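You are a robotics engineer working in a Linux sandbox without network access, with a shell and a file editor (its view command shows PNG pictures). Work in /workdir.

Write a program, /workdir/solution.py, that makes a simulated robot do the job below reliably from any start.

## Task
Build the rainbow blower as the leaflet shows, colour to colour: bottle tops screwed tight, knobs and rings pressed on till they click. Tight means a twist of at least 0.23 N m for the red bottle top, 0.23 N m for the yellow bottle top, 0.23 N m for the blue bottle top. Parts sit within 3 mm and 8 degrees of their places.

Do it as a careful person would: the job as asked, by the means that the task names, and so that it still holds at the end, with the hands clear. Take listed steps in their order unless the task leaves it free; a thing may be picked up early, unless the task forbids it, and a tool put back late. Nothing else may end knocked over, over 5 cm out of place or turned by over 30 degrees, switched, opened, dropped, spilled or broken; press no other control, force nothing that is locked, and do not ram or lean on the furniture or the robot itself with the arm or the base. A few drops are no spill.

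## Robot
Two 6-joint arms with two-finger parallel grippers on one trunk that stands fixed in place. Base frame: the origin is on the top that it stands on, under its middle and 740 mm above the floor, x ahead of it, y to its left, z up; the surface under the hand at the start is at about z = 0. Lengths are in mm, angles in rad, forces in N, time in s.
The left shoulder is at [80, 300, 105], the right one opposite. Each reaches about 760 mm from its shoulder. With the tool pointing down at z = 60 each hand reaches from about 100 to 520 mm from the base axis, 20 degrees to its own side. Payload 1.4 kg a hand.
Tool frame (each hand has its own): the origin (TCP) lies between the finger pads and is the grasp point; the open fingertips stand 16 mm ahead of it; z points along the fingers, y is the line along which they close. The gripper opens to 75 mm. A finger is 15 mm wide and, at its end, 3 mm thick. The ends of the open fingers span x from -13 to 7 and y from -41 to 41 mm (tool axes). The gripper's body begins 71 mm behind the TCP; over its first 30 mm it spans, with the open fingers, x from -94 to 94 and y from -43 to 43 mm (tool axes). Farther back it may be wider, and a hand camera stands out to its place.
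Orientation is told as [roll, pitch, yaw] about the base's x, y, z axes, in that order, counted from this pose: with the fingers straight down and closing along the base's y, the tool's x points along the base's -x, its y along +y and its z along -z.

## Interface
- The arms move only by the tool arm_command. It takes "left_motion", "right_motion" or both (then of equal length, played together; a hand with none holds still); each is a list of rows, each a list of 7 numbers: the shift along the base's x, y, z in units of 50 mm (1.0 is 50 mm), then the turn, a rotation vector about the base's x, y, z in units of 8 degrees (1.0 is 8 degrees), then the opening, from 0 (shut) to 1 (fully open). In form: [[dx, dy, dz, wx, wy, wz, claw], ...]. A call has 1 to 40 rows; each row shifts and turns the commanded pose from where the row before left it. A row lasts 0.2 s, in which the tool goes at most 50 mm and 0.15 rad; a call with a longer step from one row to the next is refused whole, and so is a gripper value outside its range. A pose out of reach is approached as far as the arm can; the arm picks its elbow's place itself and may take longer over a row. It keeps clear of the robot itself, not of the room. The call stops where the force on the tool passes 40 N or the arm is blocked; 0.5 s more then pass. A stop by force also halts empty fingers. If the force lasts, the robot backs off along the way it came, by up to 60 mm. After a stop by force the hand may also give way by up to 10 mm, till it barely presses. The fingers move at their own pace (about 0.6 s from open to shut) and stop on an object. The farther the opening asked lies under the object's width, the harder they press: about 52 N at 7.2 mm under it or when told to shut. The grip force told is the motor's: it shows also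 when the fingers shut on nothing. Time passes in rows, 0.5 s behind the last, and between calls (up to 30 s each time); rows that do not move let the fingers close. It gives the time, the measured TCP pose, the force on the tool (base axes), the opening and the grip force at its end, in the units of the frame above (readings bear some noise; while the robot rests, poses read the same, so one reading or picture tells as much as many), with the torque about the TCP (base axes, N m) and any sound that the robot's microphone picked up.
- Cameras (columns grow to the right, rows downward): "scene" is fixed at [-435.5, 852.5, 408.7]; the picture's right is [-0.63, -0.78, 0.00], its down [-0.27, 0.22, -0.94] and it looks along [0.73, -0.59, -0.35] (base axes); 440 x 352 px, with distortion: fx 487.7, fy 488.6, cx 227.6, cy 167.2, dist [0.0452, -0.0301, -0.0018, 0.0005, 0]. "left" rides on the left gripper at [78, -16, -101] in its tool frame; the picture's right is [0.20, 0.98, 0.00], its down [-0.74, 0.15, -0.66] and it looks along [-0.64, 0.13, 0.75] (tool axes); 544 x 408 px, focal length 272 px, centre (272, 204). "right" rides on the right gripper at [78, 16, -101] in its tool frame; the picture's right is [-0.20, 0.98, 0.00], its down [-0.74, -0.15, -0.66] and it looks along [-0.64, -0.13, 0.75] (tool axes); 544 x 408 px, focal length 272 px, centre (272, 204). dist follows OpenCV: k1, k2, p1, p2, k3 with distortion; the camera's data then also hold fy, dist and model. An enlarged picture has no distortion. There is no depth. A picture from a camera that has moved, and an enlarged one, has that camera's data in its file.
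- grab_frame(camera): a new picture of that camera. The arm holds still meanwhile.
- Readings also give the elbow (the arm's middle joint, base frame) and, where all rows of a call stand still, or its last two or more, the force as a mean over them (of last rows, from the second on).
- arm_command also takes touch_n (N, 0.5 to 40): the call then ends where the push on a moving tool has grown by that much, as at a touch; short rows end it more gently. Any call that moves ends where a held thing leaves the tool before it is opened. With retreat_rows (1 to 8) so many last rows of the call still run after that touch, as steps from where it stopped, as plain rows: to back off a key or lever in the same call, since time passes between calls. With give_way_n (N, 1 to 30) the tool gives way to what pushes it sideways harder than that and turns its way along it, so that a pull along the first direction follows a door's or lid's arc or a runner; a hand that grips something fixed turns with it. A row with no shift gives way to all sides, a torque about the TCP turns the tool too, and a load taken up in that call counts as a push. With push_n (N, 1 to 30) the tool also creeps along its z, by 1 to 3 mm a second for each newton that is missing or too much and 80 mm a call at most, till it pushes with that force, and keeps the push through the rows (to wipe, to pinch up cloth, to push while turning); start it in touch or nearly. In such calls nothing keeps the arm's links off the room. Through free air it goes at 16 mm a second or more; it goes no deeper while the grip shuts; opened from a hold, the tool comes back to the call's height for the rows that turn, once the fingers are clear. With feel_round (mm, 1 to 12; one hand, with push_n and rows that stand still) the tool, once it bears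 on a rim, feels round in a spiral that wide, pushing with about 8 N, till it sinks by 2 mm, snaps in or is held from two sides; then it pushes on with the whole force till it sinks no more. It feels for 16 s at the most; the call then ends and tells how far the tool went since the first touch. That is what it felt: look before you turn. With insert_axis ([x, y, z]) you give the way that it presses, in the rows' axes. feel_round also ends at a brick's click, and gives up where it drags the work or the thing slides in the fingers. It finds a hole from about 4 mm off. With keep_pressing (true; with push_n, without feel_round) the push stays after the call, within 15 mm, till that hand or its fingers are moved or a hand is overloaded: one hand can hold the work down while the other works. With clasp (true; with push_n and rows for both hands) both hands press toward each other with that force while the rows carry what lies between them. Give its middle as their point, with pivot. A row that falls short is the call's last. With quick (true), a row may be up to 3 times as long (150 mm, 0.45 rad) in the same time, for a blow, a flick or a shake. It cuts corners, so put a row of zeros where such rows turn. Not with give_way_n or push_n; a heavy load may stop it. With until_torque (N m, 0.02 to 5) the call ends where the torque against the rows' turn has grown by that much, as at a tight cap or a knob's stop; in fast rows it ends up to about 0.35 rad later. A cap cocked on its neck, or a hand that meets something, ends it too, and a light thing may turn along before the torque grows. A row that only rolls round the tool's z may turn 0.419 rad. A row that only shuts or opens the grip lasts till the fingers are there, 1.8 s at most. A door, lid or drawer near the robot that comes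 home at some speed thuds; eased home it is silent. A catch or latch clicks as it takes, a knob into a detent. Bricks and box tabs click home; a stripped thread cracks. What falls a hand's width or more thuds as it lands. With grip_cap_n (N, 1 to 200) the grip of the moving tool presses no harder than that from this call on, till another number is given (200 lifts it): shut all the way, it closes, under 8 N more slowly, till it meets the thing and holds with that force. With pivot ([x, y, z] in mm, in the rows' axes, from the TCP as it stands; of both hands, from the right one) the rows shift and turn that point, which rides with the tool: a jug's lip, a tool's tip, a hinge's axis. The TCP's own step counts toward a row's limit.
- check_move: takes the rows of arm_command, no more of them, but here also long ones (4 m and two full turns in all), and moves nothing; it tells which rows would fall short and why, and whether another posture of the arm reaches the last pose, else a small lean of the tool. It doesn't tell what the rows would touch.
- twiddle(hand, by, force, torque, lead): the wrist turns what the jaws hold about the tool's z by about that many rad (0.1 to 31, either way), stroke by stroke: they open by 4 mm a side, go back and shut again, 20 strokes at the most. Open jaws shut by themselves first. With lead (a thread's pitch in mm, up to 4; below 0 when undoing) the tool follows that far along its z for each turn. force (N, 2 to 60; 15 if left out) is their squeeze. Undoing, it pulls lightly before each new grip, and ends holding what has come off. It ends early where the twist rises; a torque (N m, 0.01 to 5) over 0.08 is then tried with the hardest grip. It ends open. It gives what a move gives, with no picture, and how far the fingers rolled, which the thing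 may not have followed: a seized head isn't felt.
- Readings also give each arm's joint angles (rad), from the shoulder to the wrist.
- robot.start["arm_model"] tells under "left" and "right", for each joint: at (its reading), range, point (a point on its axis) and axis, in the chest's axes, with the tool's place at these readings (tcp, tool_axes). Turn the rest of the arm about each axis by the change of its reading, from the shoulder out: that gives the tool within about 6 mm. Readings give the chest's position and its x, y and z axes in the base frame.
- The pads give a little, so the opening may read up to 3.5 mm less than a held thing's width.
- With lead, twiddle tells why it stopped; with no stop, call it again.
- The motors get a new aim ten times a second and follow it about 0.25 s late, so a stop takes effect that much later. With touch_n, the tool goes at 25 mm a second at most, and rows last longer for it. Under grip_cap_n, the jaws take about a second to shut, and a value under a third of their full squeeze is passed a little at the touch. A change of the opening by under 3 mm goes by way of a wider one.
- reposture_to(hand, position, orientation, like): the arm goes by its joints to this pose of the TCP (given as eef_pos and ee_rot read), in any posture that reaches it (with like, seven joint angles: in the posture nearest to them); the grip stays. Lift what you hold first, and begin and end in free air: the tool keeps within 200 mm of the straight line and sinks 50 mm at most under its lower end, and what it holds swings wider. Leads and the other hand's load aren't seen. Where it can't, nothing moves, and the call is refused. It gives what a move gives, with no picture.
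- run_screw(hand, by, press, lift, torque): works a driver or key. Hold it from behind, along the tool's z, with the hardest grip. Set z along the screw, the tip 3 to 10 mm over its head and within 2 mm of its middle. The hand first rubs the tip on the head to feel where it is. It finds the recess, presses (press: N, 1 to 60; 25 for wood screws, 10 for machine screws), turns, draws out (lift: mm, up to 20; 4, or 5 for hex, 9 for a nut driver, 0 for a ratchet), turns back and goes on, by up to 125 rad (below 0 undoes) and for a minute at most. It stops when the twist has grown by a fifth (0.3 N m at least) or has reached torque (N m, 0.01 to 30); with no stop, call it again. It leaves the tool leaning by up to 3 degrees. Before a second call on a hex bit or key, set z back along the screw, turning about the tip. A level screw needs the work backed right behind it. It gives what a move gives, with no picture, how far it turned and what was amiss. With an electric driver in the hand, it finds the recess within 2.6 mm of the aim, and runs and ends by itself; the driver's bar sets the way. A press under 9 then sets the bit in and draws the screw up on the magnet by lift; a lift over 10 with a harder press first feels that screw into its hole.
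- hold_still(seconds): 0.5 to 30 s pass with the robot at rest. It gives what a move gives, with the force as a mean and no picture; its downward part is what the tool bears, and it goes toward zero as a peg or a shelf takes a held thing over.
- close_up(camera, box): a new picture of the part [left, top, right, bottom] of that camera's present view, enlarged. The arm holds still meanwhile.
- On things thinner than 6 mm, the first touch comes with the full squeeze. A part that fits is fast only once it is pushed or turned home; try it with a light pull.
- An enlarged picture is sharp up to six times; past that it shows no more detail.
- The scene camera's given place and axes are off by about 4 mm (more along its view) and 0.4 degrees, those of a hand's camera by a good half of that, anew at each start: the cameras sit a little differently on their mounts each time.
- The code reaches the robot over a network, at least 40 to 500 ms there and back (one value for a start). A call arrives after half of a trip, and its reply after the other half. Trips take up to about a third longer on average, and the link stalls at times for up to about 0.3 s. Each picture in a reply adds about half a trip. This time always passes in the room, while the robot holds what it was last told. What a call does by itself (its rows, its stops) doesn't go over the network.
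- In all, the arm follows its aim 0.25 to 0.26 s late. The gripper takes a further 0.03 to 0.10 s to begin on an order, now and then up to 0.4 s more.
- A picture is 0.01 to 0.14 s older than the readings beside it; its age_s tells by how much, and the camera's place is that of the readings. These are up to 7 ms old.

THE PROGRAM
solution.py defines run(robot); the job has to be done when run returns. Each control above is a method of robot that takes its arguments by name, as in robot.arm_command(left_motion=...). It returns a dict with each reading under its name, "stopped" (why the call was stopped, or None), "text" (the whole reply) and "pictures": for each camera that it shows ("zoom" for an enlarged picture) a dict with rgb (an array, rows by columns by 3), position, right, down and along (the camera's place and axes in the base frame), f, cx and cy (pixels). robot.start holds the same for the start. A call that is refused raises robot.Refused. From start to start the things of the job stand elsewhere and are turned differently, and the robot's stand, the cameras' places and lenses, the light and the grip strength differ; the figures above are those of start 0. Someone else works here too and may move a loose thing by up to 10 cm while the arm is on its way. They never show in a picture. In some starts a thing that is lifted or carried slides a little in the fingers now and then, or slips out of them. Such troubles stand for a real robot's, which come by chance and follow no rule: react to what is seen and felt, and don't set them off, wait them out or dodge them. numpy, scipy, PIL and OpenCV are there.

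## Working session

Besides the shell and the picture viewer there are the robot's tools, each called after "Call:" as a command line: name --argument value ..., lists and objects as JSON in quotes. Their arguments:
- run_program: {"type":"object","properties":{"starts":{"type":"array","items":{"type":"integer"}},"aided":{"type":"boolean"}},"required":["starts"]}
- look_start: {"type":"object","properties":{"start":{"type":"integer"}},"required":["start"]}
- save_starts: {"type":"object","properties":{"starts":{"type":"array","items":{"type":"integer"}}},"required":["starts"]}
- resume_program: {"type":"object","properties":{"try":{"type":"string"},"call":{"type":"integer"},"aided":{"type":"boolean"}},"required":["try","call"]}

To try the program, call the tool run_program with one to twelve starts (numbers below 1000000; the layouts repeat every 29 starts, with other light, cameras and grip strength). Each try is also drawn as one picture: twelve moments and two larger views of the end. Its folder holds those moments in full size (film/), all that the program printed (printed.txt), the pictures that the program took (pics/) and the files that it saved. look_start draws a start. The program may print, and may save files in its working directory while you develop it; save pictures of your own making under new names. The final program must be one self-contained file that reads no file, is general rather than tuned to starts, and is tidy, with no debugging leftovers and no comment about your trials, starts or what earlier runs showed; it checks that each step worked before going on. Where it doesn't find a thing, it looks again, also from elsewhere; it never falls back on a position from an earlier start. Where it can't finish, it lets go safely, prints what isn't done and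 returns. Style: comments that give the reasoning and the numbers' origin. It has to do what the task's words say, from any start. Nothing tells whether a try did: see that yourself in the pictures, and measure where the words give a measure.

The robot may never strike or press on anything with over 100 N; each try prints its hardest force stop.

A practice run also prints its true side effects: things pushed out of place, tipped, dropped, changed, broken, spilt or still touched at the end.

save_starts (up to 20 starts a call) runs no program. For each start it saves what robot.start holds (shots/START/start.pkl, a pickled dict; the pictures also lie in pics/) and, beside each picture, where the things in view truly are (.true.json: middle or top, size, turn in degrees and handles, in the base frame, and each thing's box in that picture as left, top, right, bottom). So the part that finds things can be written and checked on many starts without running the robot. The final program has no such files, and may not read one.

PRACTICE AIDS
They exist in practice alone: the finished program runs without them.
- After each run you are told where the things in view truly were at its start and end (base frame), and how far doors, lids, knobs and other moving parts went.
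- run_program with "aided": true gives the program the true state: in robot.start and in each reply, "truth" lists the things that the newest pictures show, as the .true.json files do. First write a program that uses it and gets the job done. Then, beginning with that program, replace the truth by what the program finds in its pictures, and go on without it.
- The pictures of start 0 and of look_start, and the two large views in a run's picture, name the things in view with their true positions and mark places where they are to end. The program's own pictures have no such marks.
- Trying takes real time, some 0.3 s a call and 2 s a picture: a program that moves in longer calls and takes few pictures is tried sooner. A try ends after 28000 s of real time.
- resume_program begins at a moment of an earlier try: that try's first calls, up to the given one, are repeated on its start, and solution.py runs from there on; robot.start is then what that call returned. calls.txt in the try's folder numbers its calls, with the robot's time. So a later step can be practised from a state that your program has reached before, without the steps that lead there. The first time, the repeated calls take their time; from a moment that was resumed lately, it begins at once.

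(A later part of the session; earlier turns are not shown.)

```bash
cd /workdir && cat src/50_world.py
```

```text
# ---------------------------------------------------------------------------------------------
# The map, and the arms' reading errors
# ---------------------------------------------------------------------------------------------

# From one pose to the next a joint's play (most in the first and last) changes its error by:
JOINT_PLAY = np.array([0.17, 0.08, 0.08, 0.1, 0.1, 0.2]) * DEG
TRUNK = [(49, 0, 60), (35, 60, 110), (23, 110, 700)]       # the robot's column, as drums


class Mark:
    """Something that stood upright and still through several views: x, y, z and heading."""

    def __init__(self, thing):
        self.state = np.r_[thing.place[:2], 0., heading(thing.pose)]
        self.height_doubt = 5. if thing.kind == 'bottle' else 0.2     # it may stand in the holder

    @property
    def pose(self):
        return shift(*self.state[:3]) @ about(Z, self.state[3])


def add_sighting(view, mark, thing, fit, offset=np.eye(4)):
    """Keeps a fitted pose in the camera's frame, where later corrections don't change it."""
    turn = np.kron(np.eye(2), view.axes)
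    doubt = np.linalg.inv(turn.T @ fit.certainty @ turn + np.diag([1e-4] * 3 + [1.] * 3))
    doubt += np.diag([0.3, 0.3, 0.6, 0.1 * DEG, 0.1 * DEG, 0.1 * DEG]) ** 2     # the shapes' own error
    view.sightings.append((mark, offset, inverse(view.pose) @ thing.pose,
                           np.linalg.cholesky(np.linalg.inv(doubt)).T))


def calibrate(arms, views, tolerances=(4, 4)):
    """Finds the reading errors and the marks' places with which all sightings agree best.

    tolerances: for each round, how many mm a sighting may be off and still count half."""
    views = [view for view in views if view.sightings]
    marks = list({id(s[0]): s[0] for view in views for s in view.sightings}.values())
    size = len(ERROR_SIZE)
    first = {id(item): size * i for i, item in enumerate(arms)}
    first.update({id(mark): size * len(arms) + 4 * i for i, mark in enumerate(marks)})
    prior = 1 / np.concatenate([ERROR_SIZE] * len(arms) + [[1e3, 1e3, m.height_doubt, 10] for m in marks]) ** 2
    trials = np.vstack([np.zeros(size), np.diag(ERROR_SIZE) / 100])
    for tolerance in tolerances:
        matrix = np.diag(prior)
        vector = -prior * np.concatenate([arm.error for arm in arms] + [m.state * [0, 0, 1, 0] for m in marks])
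        for view in views:
            cameras = view.arm.camera(view.read, view.arm.error + trials)
            camera, sway = cameras[0], gap(cameras[0], cameras[1:]).T / (ERROR_SIZE / 100)
            turn = np.kron(np.eye(2), camera[:3, :3])
            slopes, misses, plays = [], [], []
            for mark, offset, local, root in view.sightings:
                seen, due = camera @ local, mark.pose @ offset
                miss, way = gap(seen, due), seen[:3, 3] - camera[:3, 3]
                whiten = root @ turn.T / np.hypot(1, norm(np.cross(miss[:3], unit(way))) / tolerance) ** 2
                lever = np.eye(6)
                lever[:3, 3:] = np.cross(way, np.eye(3))
                slope = np.zeros((6, len(prior)))
                a, m = first[id(view.arm)], first[id(mark)]
                slope[:, a:a + size] = lever @ sway
                slope[:3, m:m + 3] = -np.eye(3)
                slope[:, m + 3] = -np.r_[np.cross([0, 0, 1], due[:3, 3] - mark.state[:3]), 0, 0, 1]
                slopes.append(whiten @ slope)
                misses.append(whiten @ miss)
                plays.append(whiten @ lever @ sway[:, :6] * JOINT_PLAY)
            slope, play = np.vstack(slopes), np.vstack(plays)
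            weighted = np.linalg.solve(np.eye(len(play)) + play @ play.T, slope).T
            matrix += weighted @ slope
            vector += weighted @ np.concatenate(misses)
        step = np.linalg.solve(matrix, vector)
        for arm in arms:
            arm.set_error(arm.error + step[first[id(arm)]:][:size])
        for mark in marks:
            mark.state = mark.state + step[first[id(mark)]:][:4]


def worth(group):
    """How well (view, thing, fit) entries attest a thing: one clear sighting gives 40 to 60."""
    return sum(fit.support ** 3 * min(fit.count, 60) for _, _, fit in group)


def groups(spots, radius):
    """Sorts such entries into groups that lie together, the best attested first."""
    spots, result = list(spots), []
    while spots:
        group = max(([s for s in spots if norm((s[1].place - seed[1].place)[:2]) < radius]
                     for seed in spots), key=worth)
        spots = [s for s in spots if s not in group]
        result.append(group)
    return result


def middle_of(group):
    return np.median([thing.place for _, thing, _ in group], axis=0)


def box_through(places, radius):
    """The box pose that suits most of the fittings found, {(fitting, colour): place}, or None."""
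    model = np.array([on_box(*key)[:2, 3] for key in places])
    seen = np.array([place[:2] for place in places.values()])
    best, most = None, 2.
    for i in range(len(seen)):
        for j in range(i):
            (a, b), (c, d) = seen[i] - seen[j], model[i] - model[j]
            pose = about(Z, np.arctan2(b, a) - np.arctan2(d, c))
            pose[:2, 3] = (seen[i] + seen[j] - pose[:2, :2] @ (model[i] + model[j])) / 2
            votes = (1 / (1 + (norm(model @ pose[:2, :2].T + pose[:2, 3] - seen) / radius) ** 4)).sum()
            if votes > most:
                best, most = pose, votes
    return best


class Solid:
    """A block (three half sizes) or an upright drum (radius and half height) to keep clear of."""

    def __init__(self, pose, half):
        self.pose, self.half = pose, np.array(half, float)

    def distance(self, points):
        local = abs((points - self.pose[:3, 3]) @ self.pose[:3, :3])
        if len(self.half) == 2:
            local = np.stack([np.hypot(local[..., X], local[..., Y]), local[..., Z]], -1)
        beyond = local - self.half
        return norm(np.maximum(beyond, 0)) + np.minimum(beyond.max(-1), 0)


def drums(pose, stack):
    return [Solid(pose @ shift(z=(foot + top) / 2), (radius, (top - foot) / 2)) for radius, foot, top in stack]


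def solids_of(thing):
    if thing.kind == 'box':
        nipple = Solid(thing.pose @ shift(BOX_HALF[X] + 10, BOX_MIDDLE[Y], 16), (10, 5, 5))
        return [Solid(thing.pose @ shift(*BOX_MIDDLE), BOX_HALF), nipple] + [
            Solid(thing.pose @ on_box(fitting, colour) @ shift(z=7), (radius, 7))
            for fitting, radius in (('socket', 18.3), ('spindle', 4)) for colour in COLOURS]
    return drums(thing.pose, BODIES[thing.kind])


class World:
    """Both arms and everything on the table."""

    def __init__(self, robot):
        self.robot = robot
        self.arms = [Arm(robot, side) for side in FOOT]
        self.views = []                    # the whole pictures that serve the calibration
        self.box, self.parts, self.furniture = None, [], []
        self.sides = None                  # the table's ends in y
        self.cells = None                  # points all over the table ...
        self.unsure = None                 # ... and how likely each is to hide a missing part

    @property
    def things(self):
        return [self.box, *self.parts] if self.box else []

    def look(self, arm):
        return View(arm, self.robot.grab_frame(camera=arm.side)['pictures'][arm.side])

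    def enlarge(self, view, point, across):
        """A close-up, that many mm across, around a point that the view shows."""
        size = view.size * np.clip(across * view.focal / view.depth(point) / view.size[1], 1 / 5, 0.9)
        corner = np.clip(view.project(point) - size / 2, 0, view.size - size)
        box = [int(v) for v in (*corner, *(corner + size))]
        return View(view.arm, self.robot.close_up(camera=view.arm.side, box=box)['pictures']['zoom'], view)

    def recalibrate(self, tolerances=(3,)):
        calibrate(self.arms, self.views, tolerances)

    def map_parts(self, rounds):
        """Finds box and upright parts in the views, and calibrates the arms by them.

        Each round names how far heights and places may still be wrong."""
        for slack, radius in rounds:
            spots = {}
            for view in self.views:
                view.sightings = []
                for thing, fit in spot_upright(view, slack):
                    spots.setdefault((thing.kind, thing.colour), []).append((view, thing, fit))
            found = {key: groups(entries, radius) for key, entries in spots.items()}
            pose = box_through({key: middle_of(found[key][0]) for key in found if key[0] not in KINDS},
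                               radius / 2)
            if pose is None:
                raise Trouble('the air box was not seen')
            self.box, self.parts = Thing('box', None, pose), []
            self.box.mark = Mark(self.box)
            for key, candidates in found.items():
                for group in candidates[:3 if key[0] == 'valve' else 1]:
                    if key[0] in KINDS:
                        if worth(group) < 25:      # the sliver of a larger part can pass for a small one
                            break
                        part = Thing(*key, shift(*middle_of(group)))
                        part.mark = Mark(part)
                        self.parts.append(part)
                    for view, thing, fit in group:
                        if key[0] in KINDS:
                            add_sighting(view, part.mark, thing, fit)
                        else:
                            thing.pose = thing.pose @ about(Z, heading(pose) - heading(thing.pose))
                            add_sighting(view, self.box.mark, thing, fit, on_box(*key))
            self.recalibrate(np.geomspace(radius * 0.7, 3, 4))
            for view in self.views:
                view.locate()
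            for thing in self.things:
                thing.pose = thing.mark.pose

    def map_furniture(self):
        """Finds the table's sides, the leaflet and the wooden holder in a plan of the views."""
        cell = 4.
        plan = np.moveaxis(np.mgrid[-80:840:cell, -1000:1000:cell], 0, -1)

        def share(test, height):
            points = np.dstack([plan, np.full(plan.shape[:2], height)])
            seen, passed = np.zeros((2,) + plan.shape[:2])
            for view in self.views:
                pixels = view.project(points)
                shown = view.shows(pixels) & (view.depth(points) > 50) & (norm(points - view.eye) < 750)
                rgb = view.sample(pixels)
                seen += shown
                passed += shown & test(*tints(rgb), rgb[..., 0] / view.mat)
            return passed / np.maximum(seen, 1)

        def tidy(mask, width):
            return cv2.morphologyEx(np.uint8(mask), cv2.MORPH_OPEN, np.ones((width, width), np.uint8))

        mat = tidy(share(is_mat, 0.) > 0.24, 3)
        sides = plan[0, mat.sum(0) * cell > 150, Y]
        self.sides = sides.min(), sides.max()
        self.cells = np.mgrid[20:620:30, sides.min():sides.max():30, 10:11].reshape(3, -1).T
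        self.unsure = 0.1 + np.prod([1 - 0.8 * view.clearness(self.cells) for view in self.views], axis=0)
        self.furniture = [Solid(shift(400, y, 0), (900, 100, 900)) for y in (sides.min() - 100, sides.max() + 100)]
        # The leaflet's foot is where the mat gives way to paper; above it the sheet leans back.
        paper = share(lambda a, b, bright: (a > -0.1) & (a < 0.2) & (abs(b) < 0.3) & (bright > 0.9), 0.) > 0.5
        hidden = tidy(cv2.morphologyEx(np.uint8(paper), cv2.MORPH_CLOSE, np.ones((9, 9), np.uint8))
                      & (mat == 0) & (plan[..., X] > 450), 7)
        foot = np.array([plan[row, column] for column, row in enumerate(hidden.argmax(0))
                         if 0 < plan[row, column, X] < 700 and sides.min() + 50 < plan[row, column, Y] < sides.max() - 50])
        if len(foot) > 25:
            lines = [(slope, np.median(foot[:, X] - slope * foot[:, Y])) for slope in np.arange(-0.3, 0.3, 0.01)]
            on_line = [abs(foot[:, X] - slope * foot[:, Y] - x) < 6 for slope, x in lines]
            best = max(range(len(lines)), key=lambda i: on_line[i].sum())
            (slope, x), ends = lines[best], np.percentile(foot[on_line[best], Y], [2, 98])
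            self.furniture.append(Solid(shift(x + slope * ends.mean(), ends.mean()) @ about(Z, -np.arctan(slope))
                                        @ about(Y, 15 * DEG) @ shift(60, 0, 130), (62, np.ptp(ends) / 2 + 20, 155)))
        wood = share(lambda a, b, _: (a > 0.15) & (a < 0.7) & (b < -0.25) & (b > -1) & (b > -2.6 * a), 21.) > 0.55
        wood = tidy(cv2.morphologyEx(np.uint8(wood), cv2.MORPH_CLOSE, np.ones((7, 7), np.uint8)), 5)
        count, numbers = cv2.connectedComponents(wood)
        for number in range(1, count):
            (x, y), size, turn = cv2.minAreaRect(np.float32(plan[numbers == number]))
            if 120 < max(size) < 320 and min(size) < 100 and x > 0 and sides.min() < y < sides.max():
                self.furniture.append(Solid(shift(x, y, 10.5) @ about(Z, turn * DEG),
                                            (size[0] / 2 + 2, size[1] / 2 + 2, 10.5)))

    def move_box(self, pose):
        """Keeps the box flat on the table, and takes along what is on it."""
        self.box.pose = shift(*pose[:2, 3]) @ about(Z, heading(pose))
        for part in self.parts:
            if part.seat is not None:
                part.pose = self.box.pose @ part.seat

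    def others(self, view, *these):
        """All things but these, with held ones where the hand has them."""
        for arm in self.arms:
            if arm.held:
                arm.held.pose = (view.hand_pose if arm is view.arm else arm.pose) @ arm.grasp
        return [thing for thing in self.things if thing not in these]

    def sight_box(self, view, afresh=False):
        """The box's pose as this view has it, or None. What is fixed to it counts as part of it."""
        fixed = [part for part in self.parts if part.fast and part.kind in ('knob', 'bottle', 'ring')]
        box = self.box.at(self.box.pose)
        box.tubes = np.vstack([box.tubes] + [tubes_of(p.kind, p.colour, p.seat[:3, 3]) for p in fixed])
        if afresh:                         # as far as someone may have moved it, and a little more
            x, y, turn = np.mgrid[-120:121:5, -120:121:5, -30:31:3].reshape(3, -1)
            box.pose = best_cover(view, box, box.pose @ shift(x, y) @ about(Z, turn * DEG))
        guess = box.pose
        fit = Fit([view], box, self.others(view, self.box, *fixed), [5, 5, 3, 0.01, 0.01, 0.03], (10, 6, 3, 2))
        note('box', fit.support, fit.count, gap(guess, box.pose) / [1, 1, 1, DEG, DEG, DEG])
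        if fit.support < 0.45 or fit.count < 60:
            return None
        self.move_box(box.pose)
        return box.pose

    def sight(self, view, part, guesses, doubt):
        """The part's pose as a close-up has it, or None if it is near none of the guesses."""
        others = self.others(view, part)
        first = part.at(guesses[0]).paint_middle
        zoom = self.enlarge(view, (first + part.paint_middle) / 2,
                            2.2 * BULK[part.kind][0] + 40 + norm(first - part.paint_middle))
        best, support = None, 0.55
        for guess in guesses:
            seen = part.at(guess)
            fit = Fit([zoom], seen, others, doubt, (8, 4, 2, 1))
            note('sight', str(part), fit.support, fit.count, gap(part.pose, seen.pose) / [1, 1, 1, DEG, DEG, DEG])
            if fit.support > support and fit.count > 14:
                best, support = seen.pose, fit.support
            if support > 0.8:
                break
        return best

    def follow_moves(self, view):
        """Follows upright parts that someone has put elsewhere, as far as the view shows them."""
        known, unseen = set(), []
        for part in self.others(view, self.box):
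            guess, near = part.at(part.pose), view.near(part, self.things)
            loose = part.seat is None and part is not view.arm.held
            match = slide_onto(view, guess, near) if loose else Match(view, guess, near)
            if not loose or (match.score > 0.4 and norm(guess.place - part.place) < view.blur(part.place)):
                known |= {(part.colour, number) for number in match.numbers}
            else:
                unseen.append(part)
        for thing, fit in spot_upright(view, 4, known):
            alike = [part for part in unseen if (part.kind, part.colour) == (thing.kind, thing.colour)
                     and norm(part.place - thing.place) < 130]
            if alike and fit.count > 15:
                part = min(alike, key=lambda part: norm(part.place - thing.place))
                unseen.remove(part)
                if norm(part.place - thing.place) > view.blur(part.place):
                    note('moved', str(part), thing.place - part.place, fit.support, fit.count)
                    part.pose = shift(*thing.place[:2], thing.place[Z] * (thing.place[Z] > 4))

    def missing(self):
        """Kind and colour of each part of the kit that isn't on the map."""
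        kit = [(kind, WHITE if kind == 'valve' else colour) for kind in KINDS for colour in COLOURS]
        return list(Counter(kit) - Counter((part.kind, part.colour) for part in self.parts))

    def lose(self, part):
        """Takes a part off the map; it is to be looked for around its last place."""
        self.parts.remove(part)
        self.suspect(part.middle, 90)

    def suspect(self, place, radius):
        self.unsure += 5 * np.exp(-(norm(self.cells[:, :2] - place[:2]) / radius) ** 2)

    def suspect_strays(self):
        """Leads the search to where the views show a missing part's colour."""
        for colour in {colour for _, colour in self.missing()}:
            for view in self.views:
                for patch in self.strays(view, colour):
                    self.suspect(view.on_level(patch.mean(0), 25.), 50)

    def over_box(self, point):
        return (abs(apply(inverse(self.box.pose), point) - BOX_MIDDLE)[:2] < np.add(BOX_HALF[:2], 10)).all()

    def strays(self, view, colour):
        """The patches of a colour that nothing on the map accounts for, the largest first."""
        mask = view.patches(colour) > 0
        pixels = np.argwhere(mask)[:, ::-1]
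        for thing in self.others(view):
            if thing.colour in (colour, None):
                grown = thing.grown(view.blur(thing.place) / 4)
                pixels = pixels[np.isinf(grown.meet(view.eye, view.rays(pixels))[0])]
        mask[:] = False
        mask[pixels[:, 1], pixels[:, 0]] = True
        count, numbers, sizes, middles = cv2.connectedComponentsWithStats(np.uint8(mask))
        patches = []
        for number in np.argsort(-sizes[1:, 4]) + 1:
            place = view.on_level(middles[number], 15.)
            area = sizes[number, 4] * (view.depth(place) / view.focal) ** 2      # in square mm
            if (sizes[number, 4] > 40 and 110 < area < 6000 and norm(place - view.eye) < 520
                    and (view.on_mat(place, 25) or self.over_box(place))):
                patches.append(np.argwhere(numbers == number)[:, ::-1])
        return patches

    def find_missing(self, view):
        """Examines stray patches in close-ups, and maps the missing parts among them."""
        for colour in {colour for _, colour in self.missing()}:
            for patch in self.strays(view, colour)[:3]:
                wanted = [Thing(kind, hue, np.eye(4)) for kind, hue in self.missing() if hue == colour]
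                if not wanted:
                    break
                place = view.on_level(patch.mean(0), 25.)
                zoom = self.enlarge(view, place, 40 + 1.5 * max(BULK[part.kind].max() for part in wanted))
                patch = min(self.strays(zoom, colour), default=None,
                            key=lambda pixels: norm(pixels.mean(0) - zoom.project(place)) / len(pixels))
                if patch is None:
                    continue
                on_box_top = self.over_box(zoom.on_level(patch.mean(0), BOX_TOP + 10))
                levels = (0., BOX_TOP) if on_box_top else (0.,)
                score, pose, part = max(((*spot_anyhow(zoom, part, patch, self.others(zoom), levels), part)
                                         for part in wanted), key=lambda entry: entry[0])
                if score > 1.3:
                    part.pose = pose
                    self.parts.append(part)

    def solids(self, without=()):
        return drums(np.eye(4), TRUNK) + self.furniture + [
            solid for thing in self.things if thing not in without for solid in solids_of(thing)]
```

```bash
cd /workdir && cat src/60_plan.py; sed -n 1,270p src/70_build.py
```

```text
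# ---------------------------------------------------------------------------------------------
# Planning
# ---------------------------------------------------------------------------------------------

# The arm as balls (x, y, z, radius) in the frames of its links; a finger's y counts from its pad.
FINGER_BALLS = np.array([(x, radius - 0.5, z, radius) for z, radius, along in (
    (-14, 2, (-5, -1, 3)), (-6, 2.8, (-4, 4, 11)), (4, 3.5, (-4, 8, 20)), (15, 5, (-2, 14, 30)),
    (30, 7.5, (0, 22, 44)), (44, 10, (3, 33, 62)), (60, 12.5, (5, 30, 56, 82))) for x in along], float)
HAND_BALLS = np.array([(x, y, 74, 18) for x in (12, 45, 78) for y in (-28, 0, 28)]
                      + [(44, 0, z, 32) for z in (105, 140, 175)] + [(-15, 0, 112, 14)], float)
LINK_BALLS = (np.array([(0, 0, z, 41) for z in (264, 215, 160, 105, 50)] + [(0, 0, -5, 50)], float),
              np.array([(0, 0, z, 40) for z in (50, 105, 160, 210, 252)], float),
              np.array([(25, 0, -30, 36), (60, 0, -62, 40)], float))
FOOT_PLATE = (35, 109, 58)       # half sizes of the space over it that the robot keeps its hands out of
PARKED = (0, 220, 330, 0, 0)
TRANSIT_ROOM = 22.       # a moving arm sways and cuts corners by a centimetre or so


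def upright(side, swing, reach, height, lean, roll):
    """Joints for a wrist at that swing, reach and height, with the fingers leaning outward."""
    return joints_for(side, shift(*FOOT[side]) @ about(Z, swing) @ shift(reach, 0, height)
                      @ about(Y, -np.asarray(lean)) @ about(Z, roll) @ shift(*-WRIST))


def viewpoint(arm, swing, reach, height, lean, roll):
    """The same in degrees, as told for the left arm and mirrored for the right."""
    sign = np.sign(FOOT[arm.side][Y])
    return upright(arm.side, sign * swing * DEG, reach, height, lean * DEG, sign * roll * DEG)


def backed_off(hand, way):
    """The hand that far up, as steeply as it can go with a part still between its open pads."""
    across = hand[..., :3, Y]
    return shift(*(way * unit([0, 0, 1] - across[..., 2:] * across)).T) @ hand


def balls(arm, joints, opening, load=None):
    """Centres and radii of the balls that make up the arm: fingers first, the shoulder last."""
    upper, fore, pitch, _, hand = arm.links_at(joints)
    finger = FINGER_BALLS + [0, opening / 2, 0, 0]
    side = np.sign(arm.mount[Y, 3])
    riders = [finger, finger * [1, -1, 1, 1], HAND_BALLS, [(-84, 17 * side, 108, 22), (-48, 9 * side, 110, 14)]]
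    if load is not None:
        riders.append(load)
    groups_ = ((hand, np.vstack(riders)), (pitch, LINK_BALLS[2]), (fore, LINK_BALLS[1]), (upper, LINK_BALLS[0]))
    return (np.concatenate([apply(link, group[:, :3]) for link, group in groups_], -2),
            np.concatenate([group[:, 3] for _, group in groups_]))


def load_balls(arm):
    """The held part as balls in the hand frame."""
    if arm.held is None:
        return None
    load = []
    for radius, foot, top in BODIES[arm.held.kind]:
        size = min(radius, (top - foot) / 2) + 2
        centres = apply(arm.grasp, CIRCLE[::6] * (radius - size + 3) + [0, 0, (foot + top) / 2])
        load += [(*centre, size) for centre in centres]
    return np.array(load)


class Planner:
    def __init__(self, world):
        self.world = world
        self.random = np.random.default_rng(0)
        self.latest = []                   # arm and joints at the end of the latest route
        self.shunned = []                  # those of them where a trouble followed

    def room(self, arm, joints, opening, without=(), loaded=False, table=0., alone=False):
        """The arm's least distance from everything, for each row of joint angles.

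        table: how many mm more than they are the fingers count as being above what's under them."""
        centres, radii = balls(arm, joints, opening, load_balls(arm) if loaded else None)
        fingers = np.arange(len(radii)) < 2 * len(FINGER_BALLS)
        raised = centres + np.outer(fingers, [0, 0, table])
        room = raised[..., Z].copy()
        low, high = centres.min((0, 1)) - 90, centres.max((0, 1)) + 90
        for solid in self.world.solids((*without, arm.held)):
            middle = solid.pose[:3, 3]
            if norm(np.clip(middle, low, high) - middle) < norm(solid.half):
                room = np.minimum(room, solid.distance(raised))
        other = self.other(arm)
        theirs, their_radii = balls(other, viewpoint(other, *PARKED) if alone else other.read, other.opening)
        for centre, radius in zip(theirs[their_radii > 12], their_radii[their_radii > 12] + 5):
            if ((centre > low) & (centre < high)).all():
                room = np.minimum(room, norm(centres - centre) - radius)
        # The robot itself halts the hand near its upper arm and both foot plates. That limit is
        # known to 6 mm and harmless to meet, so within those 6 mm a pose is only discouraged.
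        hand, upper = slice(len(radii) - sum(map(len, LINK_BALLS))), slice(-len(LINK_BALLS[0]), None)
        limits = [(norm(centres[:, hand, None] - centres[:, None, upper]) - radii[upper]).min(-1)]
        limits += [Solid(shift(*foot), FOOT_PLATE).distance(centres[:, hand]) for foot in FOOT.values()]
        limit = (np.min(limits, axis=0) - radii[hand]).min(-1)
        return np.minimum((room - radii)[:, :-1].min(-1), np.maximum(limit, (limit + 6) / 2))

    def other(self, arm):
        return next(other for other in self.world.arms if other is not arm)

    def route(self, arm, goal):
        """Corners in joint space from where the arm is to the goal, clear of everything.

        The shortest way through lifted ends and random upright poses is checked leg by leg; a
        leg that is too tight is made dearer, till the shortest way needs no more checks."""
        opening, self.latest = max(arm.opening, arm.claw * FULL_OPENING), [(arm, goal)]
        ends = np.array([arm.read, goal])
        end_poses = arm.pose_at(ends)
        end_room = self.room(arm, ends, opening, loaded=True)
        lifted = arm.joints_at(shift(z=np.array([25, 50, 80, 110, 150]))[:, None] @ end_poses).reshape(-1, 6)
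        low = [ends[:, 0].min() - 0.3, 200, 270, 0, max(ends[:, 5].min() - 0.6, -1.9)]
        high = [ends[:, 0].max() + 0.3, 470, 440, 0.6, min(ends[:, 5].max() + 0.6, 1.9)]
        stops = np.vstack([lifted, upright(arm.side, *self.random.uniform(low, high, (150, 5)).T)])
        stops = np.vstack([ends, stops[joint_room(stops) > 0.03]])
        stops = stops[np.r_[True, True, self.room(arm, stops[2:], opening, loaded=True) > min(8, *end_room)]]
        cost = norm((stops[:, None] - stops) * [400, 350, 300, 220, 200, 130]) + 50
        checked = np.eye(len(stops), dtype=bool)
        for _ in range(300):
            before = dijkstra(cost, indices=1, return_predecessors=True)[1]
            path = [0]
            while path[-1] != 1:
                path.append(before[path[-1]])
            legs = [(a, b) for a, b in zip(path, path[1:]) if not checked[a, b]]
            if not legs:
                if sum(cost[a, b] for a, b in zip(path, path[1:])) < 1e5:
                    return list(stops[path[1:]])
                break
            for a, b in legs:
                way = np.linspace(stops[a], stops[b], int(cost[a, b] / 12) + 2)
                away = norm(arm.pose_at(way)[:, None, :3, 3] - end_poses[:, :3, 3])
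                wanted = np.minimum(TRANSIT_ROOM, (end_room - 1 + 0.25 * away).min(-1))
                room = self.room(arm, way, opening, loaded=True)
                short = max(0, (wanted - room).max())
                cost[a, b] = cost[b, a] = cost[a, b] + 5 * short ** 2 + 1e5 * (room < np.minimum(wanted, 6)).any()
                checked[a, b] = checked[b, a] = True
        raise Trouble(f'the {arm.side} arm has no free way')

    def stances(self, arm, pose, grasp, opening, without, lift):
        """Rates the ways to have a part at a pose, all round its axis: (hand poses, costs).

        grasp: the part's pose in the hand frame. lift: how far the hand must be able to rise."""
        hands = pose @ about(Z, TURNS) @ inverse(grasp)
        joints = arm.joints_at(np.array([hands, backed_off(hands, lift)]))
        slack = joint_room(joints).min(0)
        cost = np.full(len(TURNS), np.inf)
        fit = (slack > 0.07) & (abs(hands[:, Z, Y]) < 0.55)
        if fit.any():
            fit[fit] = self.room(arm, joints[0, fit], opening, without, alone=True) > 0
        if fit.any():
            room = self.room(arm, joints[:, fit].reshape(-1, 6), opening, without, table=8., alone=True)
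            room = room.reshape(2, -1).min(0)
            cost[fit] = (np.where(room > 1.5, 16 / np.clip(room, 1, 12), np.inf) + 0.15 / np.minimum(slack[fit], 0.25)
                         + 0.4 * joints[0, fit, 5] ** 2 + 0.5 * joints[0, fit, 0] ** 2
                         + 8 * hands[fit, Z, Y] ** 2)         # best with the pads side by side
            for which, there in self.shunned:
                cost[fit] += 4 * (which is arm) * np.exp(-(norm(joints[1, fit] - there) / 0.4) ** 2)
        return hands, cost

    def strokes(self, arm, pose, grasp, without, lift):
        """Rates the ways to begin a clockwise turn of a part: (hand poses, costs, free angles)."""
        hands, cost = self.stances(arm, pose, grasp, FULL_OPENING, without, 8.)
        free = np.isfinite(cost) & (cost < 9)
        spans = (np.cumprod([np.roll(free, k) for k in range(len(TURNS))], axis=0).sum(0) - 1) * TURNS[1]
        begin = np.isfinite(self.stances(arm, pose, grasp, FULL_OPENING, without, lift)[1]) & (spans > 40 * DEG)
        return hands, np.where(begin, 3 + 1.5 * (210 * DEG - spans), np.inf), spans

    def spots(self, part, near, count):
        """Free places on the table in easy reach, the roomiest and nearest to a point first."""
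        low, high = self.world.sides
        places = np.mgrid[160:520:20, low + 80:high - 80:20, 0:1].reshape(3, -1).T
        room = np.min([solid.distance(places + [0, 0, 8]) for solid in self.world.solids((part,))], axis=0)
        room -= BULK[part.kind][0]
        reach = np.min([norm(places - foot) for foot in FOOT.values()], axis=0)
        cost = norm(places[:, :2] - near[:2]) / 5 - np.minimum(room, 60) + np.maximum(abs(reach - 320) - 100, 0)
        cost[room < 10] = np.inf
        found = []
        while len(found) < count and np.isfinite(cost.min()):
            found.append(places[cost.argmin()])
            cost[norm(places - found[-1]) < 50] = np.inf
        return found

    def lookout(self, arm, points, weights):
        """The free viewpoint that shows most of these points' weight: (that much, joints)."""
        swing, reach, lean, roll = np.mgrid[-100:101:20, 230:411:60, 0:21:20, -105:106:35].reshape(4, -1)
        joints = upright(arm.side, swing * DEG, reach, 340, lean * DEG, roll * DEG)
        joints = joints[joint_room(joints) > 0.05]
        # The first view stands in for all: the fingers are always in the same part of the picture.
        first = next(view for view in self.world.views if view.arm is arm)
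        gains = np.array([first.clearness(apply(first.hand_pose @ inverse(hand), points)) @ weights
                          for hand in arm.pose_at(joints)])
        gains *= self.room(arm, joints, FULL_OPENING, loaded=True, alone=True) > 15
        gains *= 1 - 0.03 * norm(joints - arm.read)
        return gains.max(), joints[gains.argmax()]


# ---------------------------------------------------------------------------------------------
# Building
# ---------------------------------------------------------------------------------------------

# Viewpoints: swing, wrist's reach and height, lean, roll. They keep the fingertips 140 mm up, and
# vary every joint so that its error can be told from the others'.
VIEWPOINTS = [(0, 410, 350, 20, 0), (0, 380, 335, 8, 50), (0, 290, 330, 0, 105), (-50, 290, 330, 0, 100),
              (-50, 410, 350, 18, 45), (-50, 340, 325, 0, -10), (-50, 300, 330, 0, -100),
              (-10, 280, 330, 0, -100), (-20, 380, 355, 12, -45), PARKED]
OUTER_VIEWPOINTS = [(35, 340, 325, 0, 10), (45, 260, 330, 0, 80), (80, 230, 330, 0, -105), PARKED]

PINCH = np.array([-1., 0., -12.])          # a held part's axis runs through this point of the hand
# Angles between the fingers and a part's axis. Below 0 the camera looks too nearly along that axis
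# for joining, but such a grasp fetches a part out from under the arm's own shoulder.
LEANS = np.array([-28, -15, 0, 8, 15, 22, 30, 38]) * DEG
TUMBLED_LEANS = np.array([-150, -105, -90, -75, -60, 0, 15, 30, 38, 45, 55, 62, 75, 90, 105, 135, 150]) * DEG
SELF_RIGHTING = 28 * DEG                   # let go at this tilt, all but a bottle top fall back upright
# Fingertips' height above the part's foot (so that they clear its seat), the width between the
# pads, the opening on the way down and for letting go, and the squeeze in N.
Grip = namedtuple('Grip', 'tips width opening release squeeze')
GRIPS = {'knob': Grip(5., 23.5, 42., 34., 40.), 'valve': Grip(17.5, 14., 36., 21., 25.),
         'bottle': Grip(56., 52.8, 73., 73., 40.), 'pad': Grip(5., 52., 70., 64., 20.),
         'ring': Grip(6., 60., 75., 74., 40.)}
# Height of a part's foot over the box's top where it clears everything (a bottle top's neck passes
# over the valve's stem), where it meets its seat's rim, where it rests once it is in, and where it
# is home; and the most push that it gets there, in N.
Seat = namedtuple('Seat', 'clear rim rest home push')
SEATS = {'knob': Seat(14., 14., 0., 0., 20.), 'valve': Seat(14., 14., 0., 0., 4.),
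         'bottle': Seat(28., 14., 9., 3., 5.), 'pad': Seat(87., 87., 81., 81., 4.),
         'ring': Seat(94., 94., 77., 77., 20.)}
CLICKING = ('knob', 'ring')
HOVER = 35.
# How far a guess may be off, in shift and turn: for a part on the table, one that has tumbled,
# one in the fingers, and one in its seat.
STANDING, TUMBLED = [5, 5, 2, 0.01, 0.01, 0.01], [5, 5, 4, 0.1, 0.1, 0.1]
HELD, SEATED = [3, 3, 3, 0.05, 0.05, 0.05], [1.5, 1.5, 3, 0.05, 0.05, 0.05]
# Ways in which a part can slide in the fingers, the least first: across the camera's line of
# sight (along it the fit follows by itself), and round the line between the pads.
SLIDES = [shift(*PINCH + way * np.array([0.8, 0, 0.6])) @ about(Y, turn * DEG) @ shift(*-PINCH)
          for way, turn in sorted(((way, turn) for way in (0, -4, 4, -8, 8) for turn in (0, -12, 12, -24, 24)),
                                  key=lambda slide: np.hypot(slide[0], slide[1] / 3))]
SCREW_PUSH = 13.                           # N; its friction keeps the light box from turning along
TIGHT = 0.46                               # N m: twice what is asked, as friction adds up to 0.15
THREAD, PITCH = 720 * DEG, 3.              # a bottle top's turn from rest to home, and mm per turn


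def grasp_for(kind, lean):
    """The part's pose in the hand frame, when the fingers lean that much from its axis."""
    lowest_corner = 4 * np.cos(lean) + 6 * abs(np.sin(lean))          # of the fingertip, under PINCH
    return shift(*PINCH) @ about(Y, lean) @ shift(z=-GRIPS[kind].tips - lowest_corner)


def lean_of(grasp):
    return np.arctan2(grasp[X, Z], grasp[Z, Z])


def seat_for(kind, colour, height):
    return on_box('spindle' if kind == 'knob' else 'socket', colour) @ shift(z=height)


def stood_at(pose, seat):
    """The pose moved onto the seat's origin and axis, without a turn about that axis."""
    return make_pose(with_axis(pose, seat[:3, Z])[:3, :3], seat[:3, 3])


def come_to_rest(part, pose):
    """The pose in which a part ends up when it is let go on the table."""
    return shift(*part.at(pose).middle[:2]) if tilt(pose) < 1.5 * SELF_RIGHTING else pose


def ways_to_rest(part, spots, tipped):
    """Poses for putting a part down: upright on each spot; if it is tipped, also aslant or lying."""
    angles = (SELF_RIGHTING, 90 * DEG)[part.kind == 'bottle':] if tipped else ()
    return [shift(*spot) for spot in spots] + [part.lying(angle, towards, spot) for angle in angles
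                                               for spot in spots[:3] for towards in TURNS[::6]]


# A way to take a part: what it costs, with which arm, the part's pose in the hand, the hand's pose,
# and where the part has to be put down on its way (None if it can go straight to its seat).
Move = namedtuple('Move', 'cost arm grasp hand relay', defaults=(None,) * 4)


def cheapest(moves):
    return min(moves, key=lambda move: move.cost, default=Move(np.inf))


class Builder:
    def __init__(self, robot):
        self.robot = robot
        self.world = World(robot)
        self.planner = Planner(self.world)
        self.turned = dict.fromkeys(COLOURS, 0.)       # how far each bottle top is screwed in

    # ----- Looking -----

    def visit(self, arm, stops, aside=0):
        views = []
        for swing, *rest in stops:
            arm.travel([viewpoint(arm, swing + aside, *rest)])
            views.append(self.world.look(arm))
        return views

    def survey(self):
        """Maps the table from above, and calibrates the arms on the way."""
        world = self.world
        for arm in world.arms:
            views = [View(arm, self.robot.start['pictures'][arm.side]), *self.visit(arm, VIEWPOINTS)]
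            find_mount(arm, views)
            note('mount', arm.side, arm.mount[:3, 3] - arm.told_mount[:3, 3])
            for view in views:
                view.locate()
            world.views += views
        rough = ((40, 60), (12, 20))
        try:
            world.map_parts(rough)
        except Trouble:
            for arm in world.arms:
                world.views += self.visit(arm, VIEWPOINTS, aside=15)
            world.map_parts(rough)
        world.map_furniture()
        for arm, side in zip(world.arms, world.sides[::-1]):
            if abs(side) > 640:            # the outer viewpoints need that much table
                world.views += self.visit(arm, OUTER_VIEWPOINTS)
        world.map_parts(((6, 12),))
        world.map_furniture()
        world.suspect_strays()
        note('map', len(world.parts), [f'{p} {p.place.round()}' for p in world.parts])

    def peek(self, arms, points, weights):
        """A view from where one of the arms sees these points best; None if there is little to see."""
        gain, joints, arm = max(((*self.planner.lookout(arm, points, weights), arm) for arm in arms),
                                key=lambda lookout: lookout[0])
        note('peek', arm.side, gain, joints)
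        if gain < 1.5:
            return None
        self.go(arm, arm.pose_at(joints))
        return self.world.look(arm)

    def search(self):
        """Looks over the table for missing parts, the likeliest places first."""
        world = self.world
        for _ in range(14):
            view = world.missing() and self.peek(world.arms, world.cells, world.unsure)
            if not view:
                break
            world.unsure *= 1 - 0.8 * view.clearness(world.cells)
            world.sight_box(view)
            world.follow_moves(view)
            world.find_missing(view)

    def box_in(self, view):
        """The box's pose in a view. If it isn't there, it is looked for from above."""
        pose = self.world.sight_box(view)
        if pose is not None:
            return pose
        self.rise(view.arm, 50)
        around = apply(self.world.box.pose, np.mgrid[-150:151:50, -110:71:45, 32:33].reshape(3, -1).T)
        weights = np.ones(len(around))
        for _ in range(3):
            view = self.peek([view.arm], around, weights)
            if view is None or self.world.sight_box(view, afresh=True) is not None:
                break
            weights *= 1 - 0.7 * view.clearness(around)
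        raise Trouble('the air box was not where it had been')

    def check_grasp(self, arm, view):
        """Measures how the part lies in the fingers; it may have slid."""
        guesses = [view.hand_pose @ slide @ arm.grasp for slide in SLIDES]
        seen = self.world.sight(view, arm.held, guesses, HELD)
        if seen is not None:
            arm.grasp = inverse(view.hand_pose) @ seen
        return seen is not None

    # ----- Choosing -----

    def puts(self, arm, part, grasp, goal, joining):
        """Rates the hand poses that have the part at the goal."""
        seat = SEATS[part.kind]
        lift = seat.clear - seat.rest + 20 if joining else HOVER
        if joining and part.kind == 'bottle':
            return self.planner.strokes(arm, goal, grasp, (part,), lift)[:2]
        return self.planner.stances(arm, goal, grasp, GRIPS[part.kind].release, (part,), lift)

    def takes(self, part):
        """Each arm's best way to take the part with each lean."""
        moves = []
        for arm in self.world.arms:
            for lean in LEANS if is_upright(part) else TUMBLED_LEANS:
                grasp = grasp_for(part.kind, lean)
                hands, cost = self.planner.stances(arm, part.pose, grasp, GRIPS[part.kind].opening, (part,), HOVER)
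                cost += 6 * (np.arccos(hands[:, Z, Z].clip(-1, 1)) - 12 * DEG) ** 2
                moves.append(Move(cost.min(), arm, grasp, hands[cost.argmin()]))
        return [move for move in moves if np.isfinite(move.cost)]

    def bring(self, part, takes, goal, joining):
        """The take with which the part gets to the goal most cheaply."""
        return cheapest(take._replace(cost=take.cost + self.puts(take.arm, part, take.grasp, goal, joining)[1].min())
                        for take in takes if not joining or 0 <= lean_of(take.grasp) < 47 * DEG)

    def way(self, part, seat, relays):
        """The first move of a good way to the seat, with the part put down that often at most.

        It is put down upright, for the other arm or a better grasp; one that has tumbled may also
        be laid down pointing another way, from which the wrist can stand it up."""
        takes, there = self.takes(part), part.pose
        best = self.bring(part, takes, seat, True)
        if not relays or not takes:
            return best
        spots = self.planner.spots(part, (seat[:3, 3] + [330, 0, 0]) * [0.5, 0.2, 0], 5)
        for rest in ways_to_rest(part, spots, tilt(there) > 60 * DEG):
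            move = self.bring(part, takes, rest, False)
            if move.cost < best.cost:
                part.pose = come_to_rest(part, rest)
                cost = move.cost + 2 + self.way(part, seat, relays - 1).cost
                part.pose = there
                best = cheapest([best, move._replace(cost=cost, relay=rest)])
            if best.relay is not None and best.cost < 6 + 9 * relays:
                break
        return best

    def choose(self, kind, colour):
        """Which part to take for that place, and how."""
        parts = [part for part in self.world.parts
                 if part.kind == kind and part.seat is None and part.colour in (colour, WHITE)]
        if not parts:
            self.world.unsure += 0.3       # so that the next search goes over everything again
            raise Trouble('it has not been found')
        seat = self.world.box.pose @ seat_for(kind, colour, SEATS[kind].rest)
        for relays in range(3):
            moves = {part: self.way(part, seat, relays) for part in parts}
            part = min(parts, key=lambda part: moves[part].cost)
            if moves[part].cost < 13 + 17 * relays:       # an easy take and put cost about 5
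                break
        move = moves[part]
        if not np.isfinite(move.cost):
            self.world.lose(part)          # a new look may put it right, or show that it isn't there
            raise Trouble('neither arm can get it to its place')
        note('choose', move.cost, move.arm.side, round(tilt(move.grasp) / DEG), part.place, None if move.relay is None else move.relay[:3, 2:].T)
        return part, move

    # ----- Moving parts about -----

    def go(self, arm, pose):
        self.park(self.planner.other(arm))
        arm.travel(self.planner.route(arm, arm.joints_at(pose)))

    def park(self, arm):
        goal = viewpoint(arm, *PARKED)
        if abs(arm.read - goal).max() > 0.1:
            arm.travel(self.planner.route(arm, goal))

    def rise(self, arm, height):
        """Up by that much, or as far as the arm gets."""
        poses = np.array([shift(z=lift) @ arm.pose if arm.held else backed_off(arm.pose, lift)
                          for lift in np.linspace(0, height, 8)[1:]])
        within = joint_room(arm.joints_at(poses)) > 0.01
        if within[0] and height > 1:
            arm.glide(poses[np.cumprod(within).sum() - 1], speed=90, rest=0)

    def abandon(self, arm, part, why):
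        """Has a part looked for anew. It may still stand between the fingers, so they rise first."""
        self.world.lose(part)
        self.rise(arm, HOVER + 15)
        raise Trouble(why)

    def grip(self, part, move):
        """Closes the fingers on a part; False if it has been moved and needs a new plan."""
        world, arm, grip, planned = self.world, move.arm, GRIPS[part.kind], part.pose
        arm.claw = grip.opening / FULL_OPENING
        self.go(arm, backed_off(move.hand, HOVER))
```

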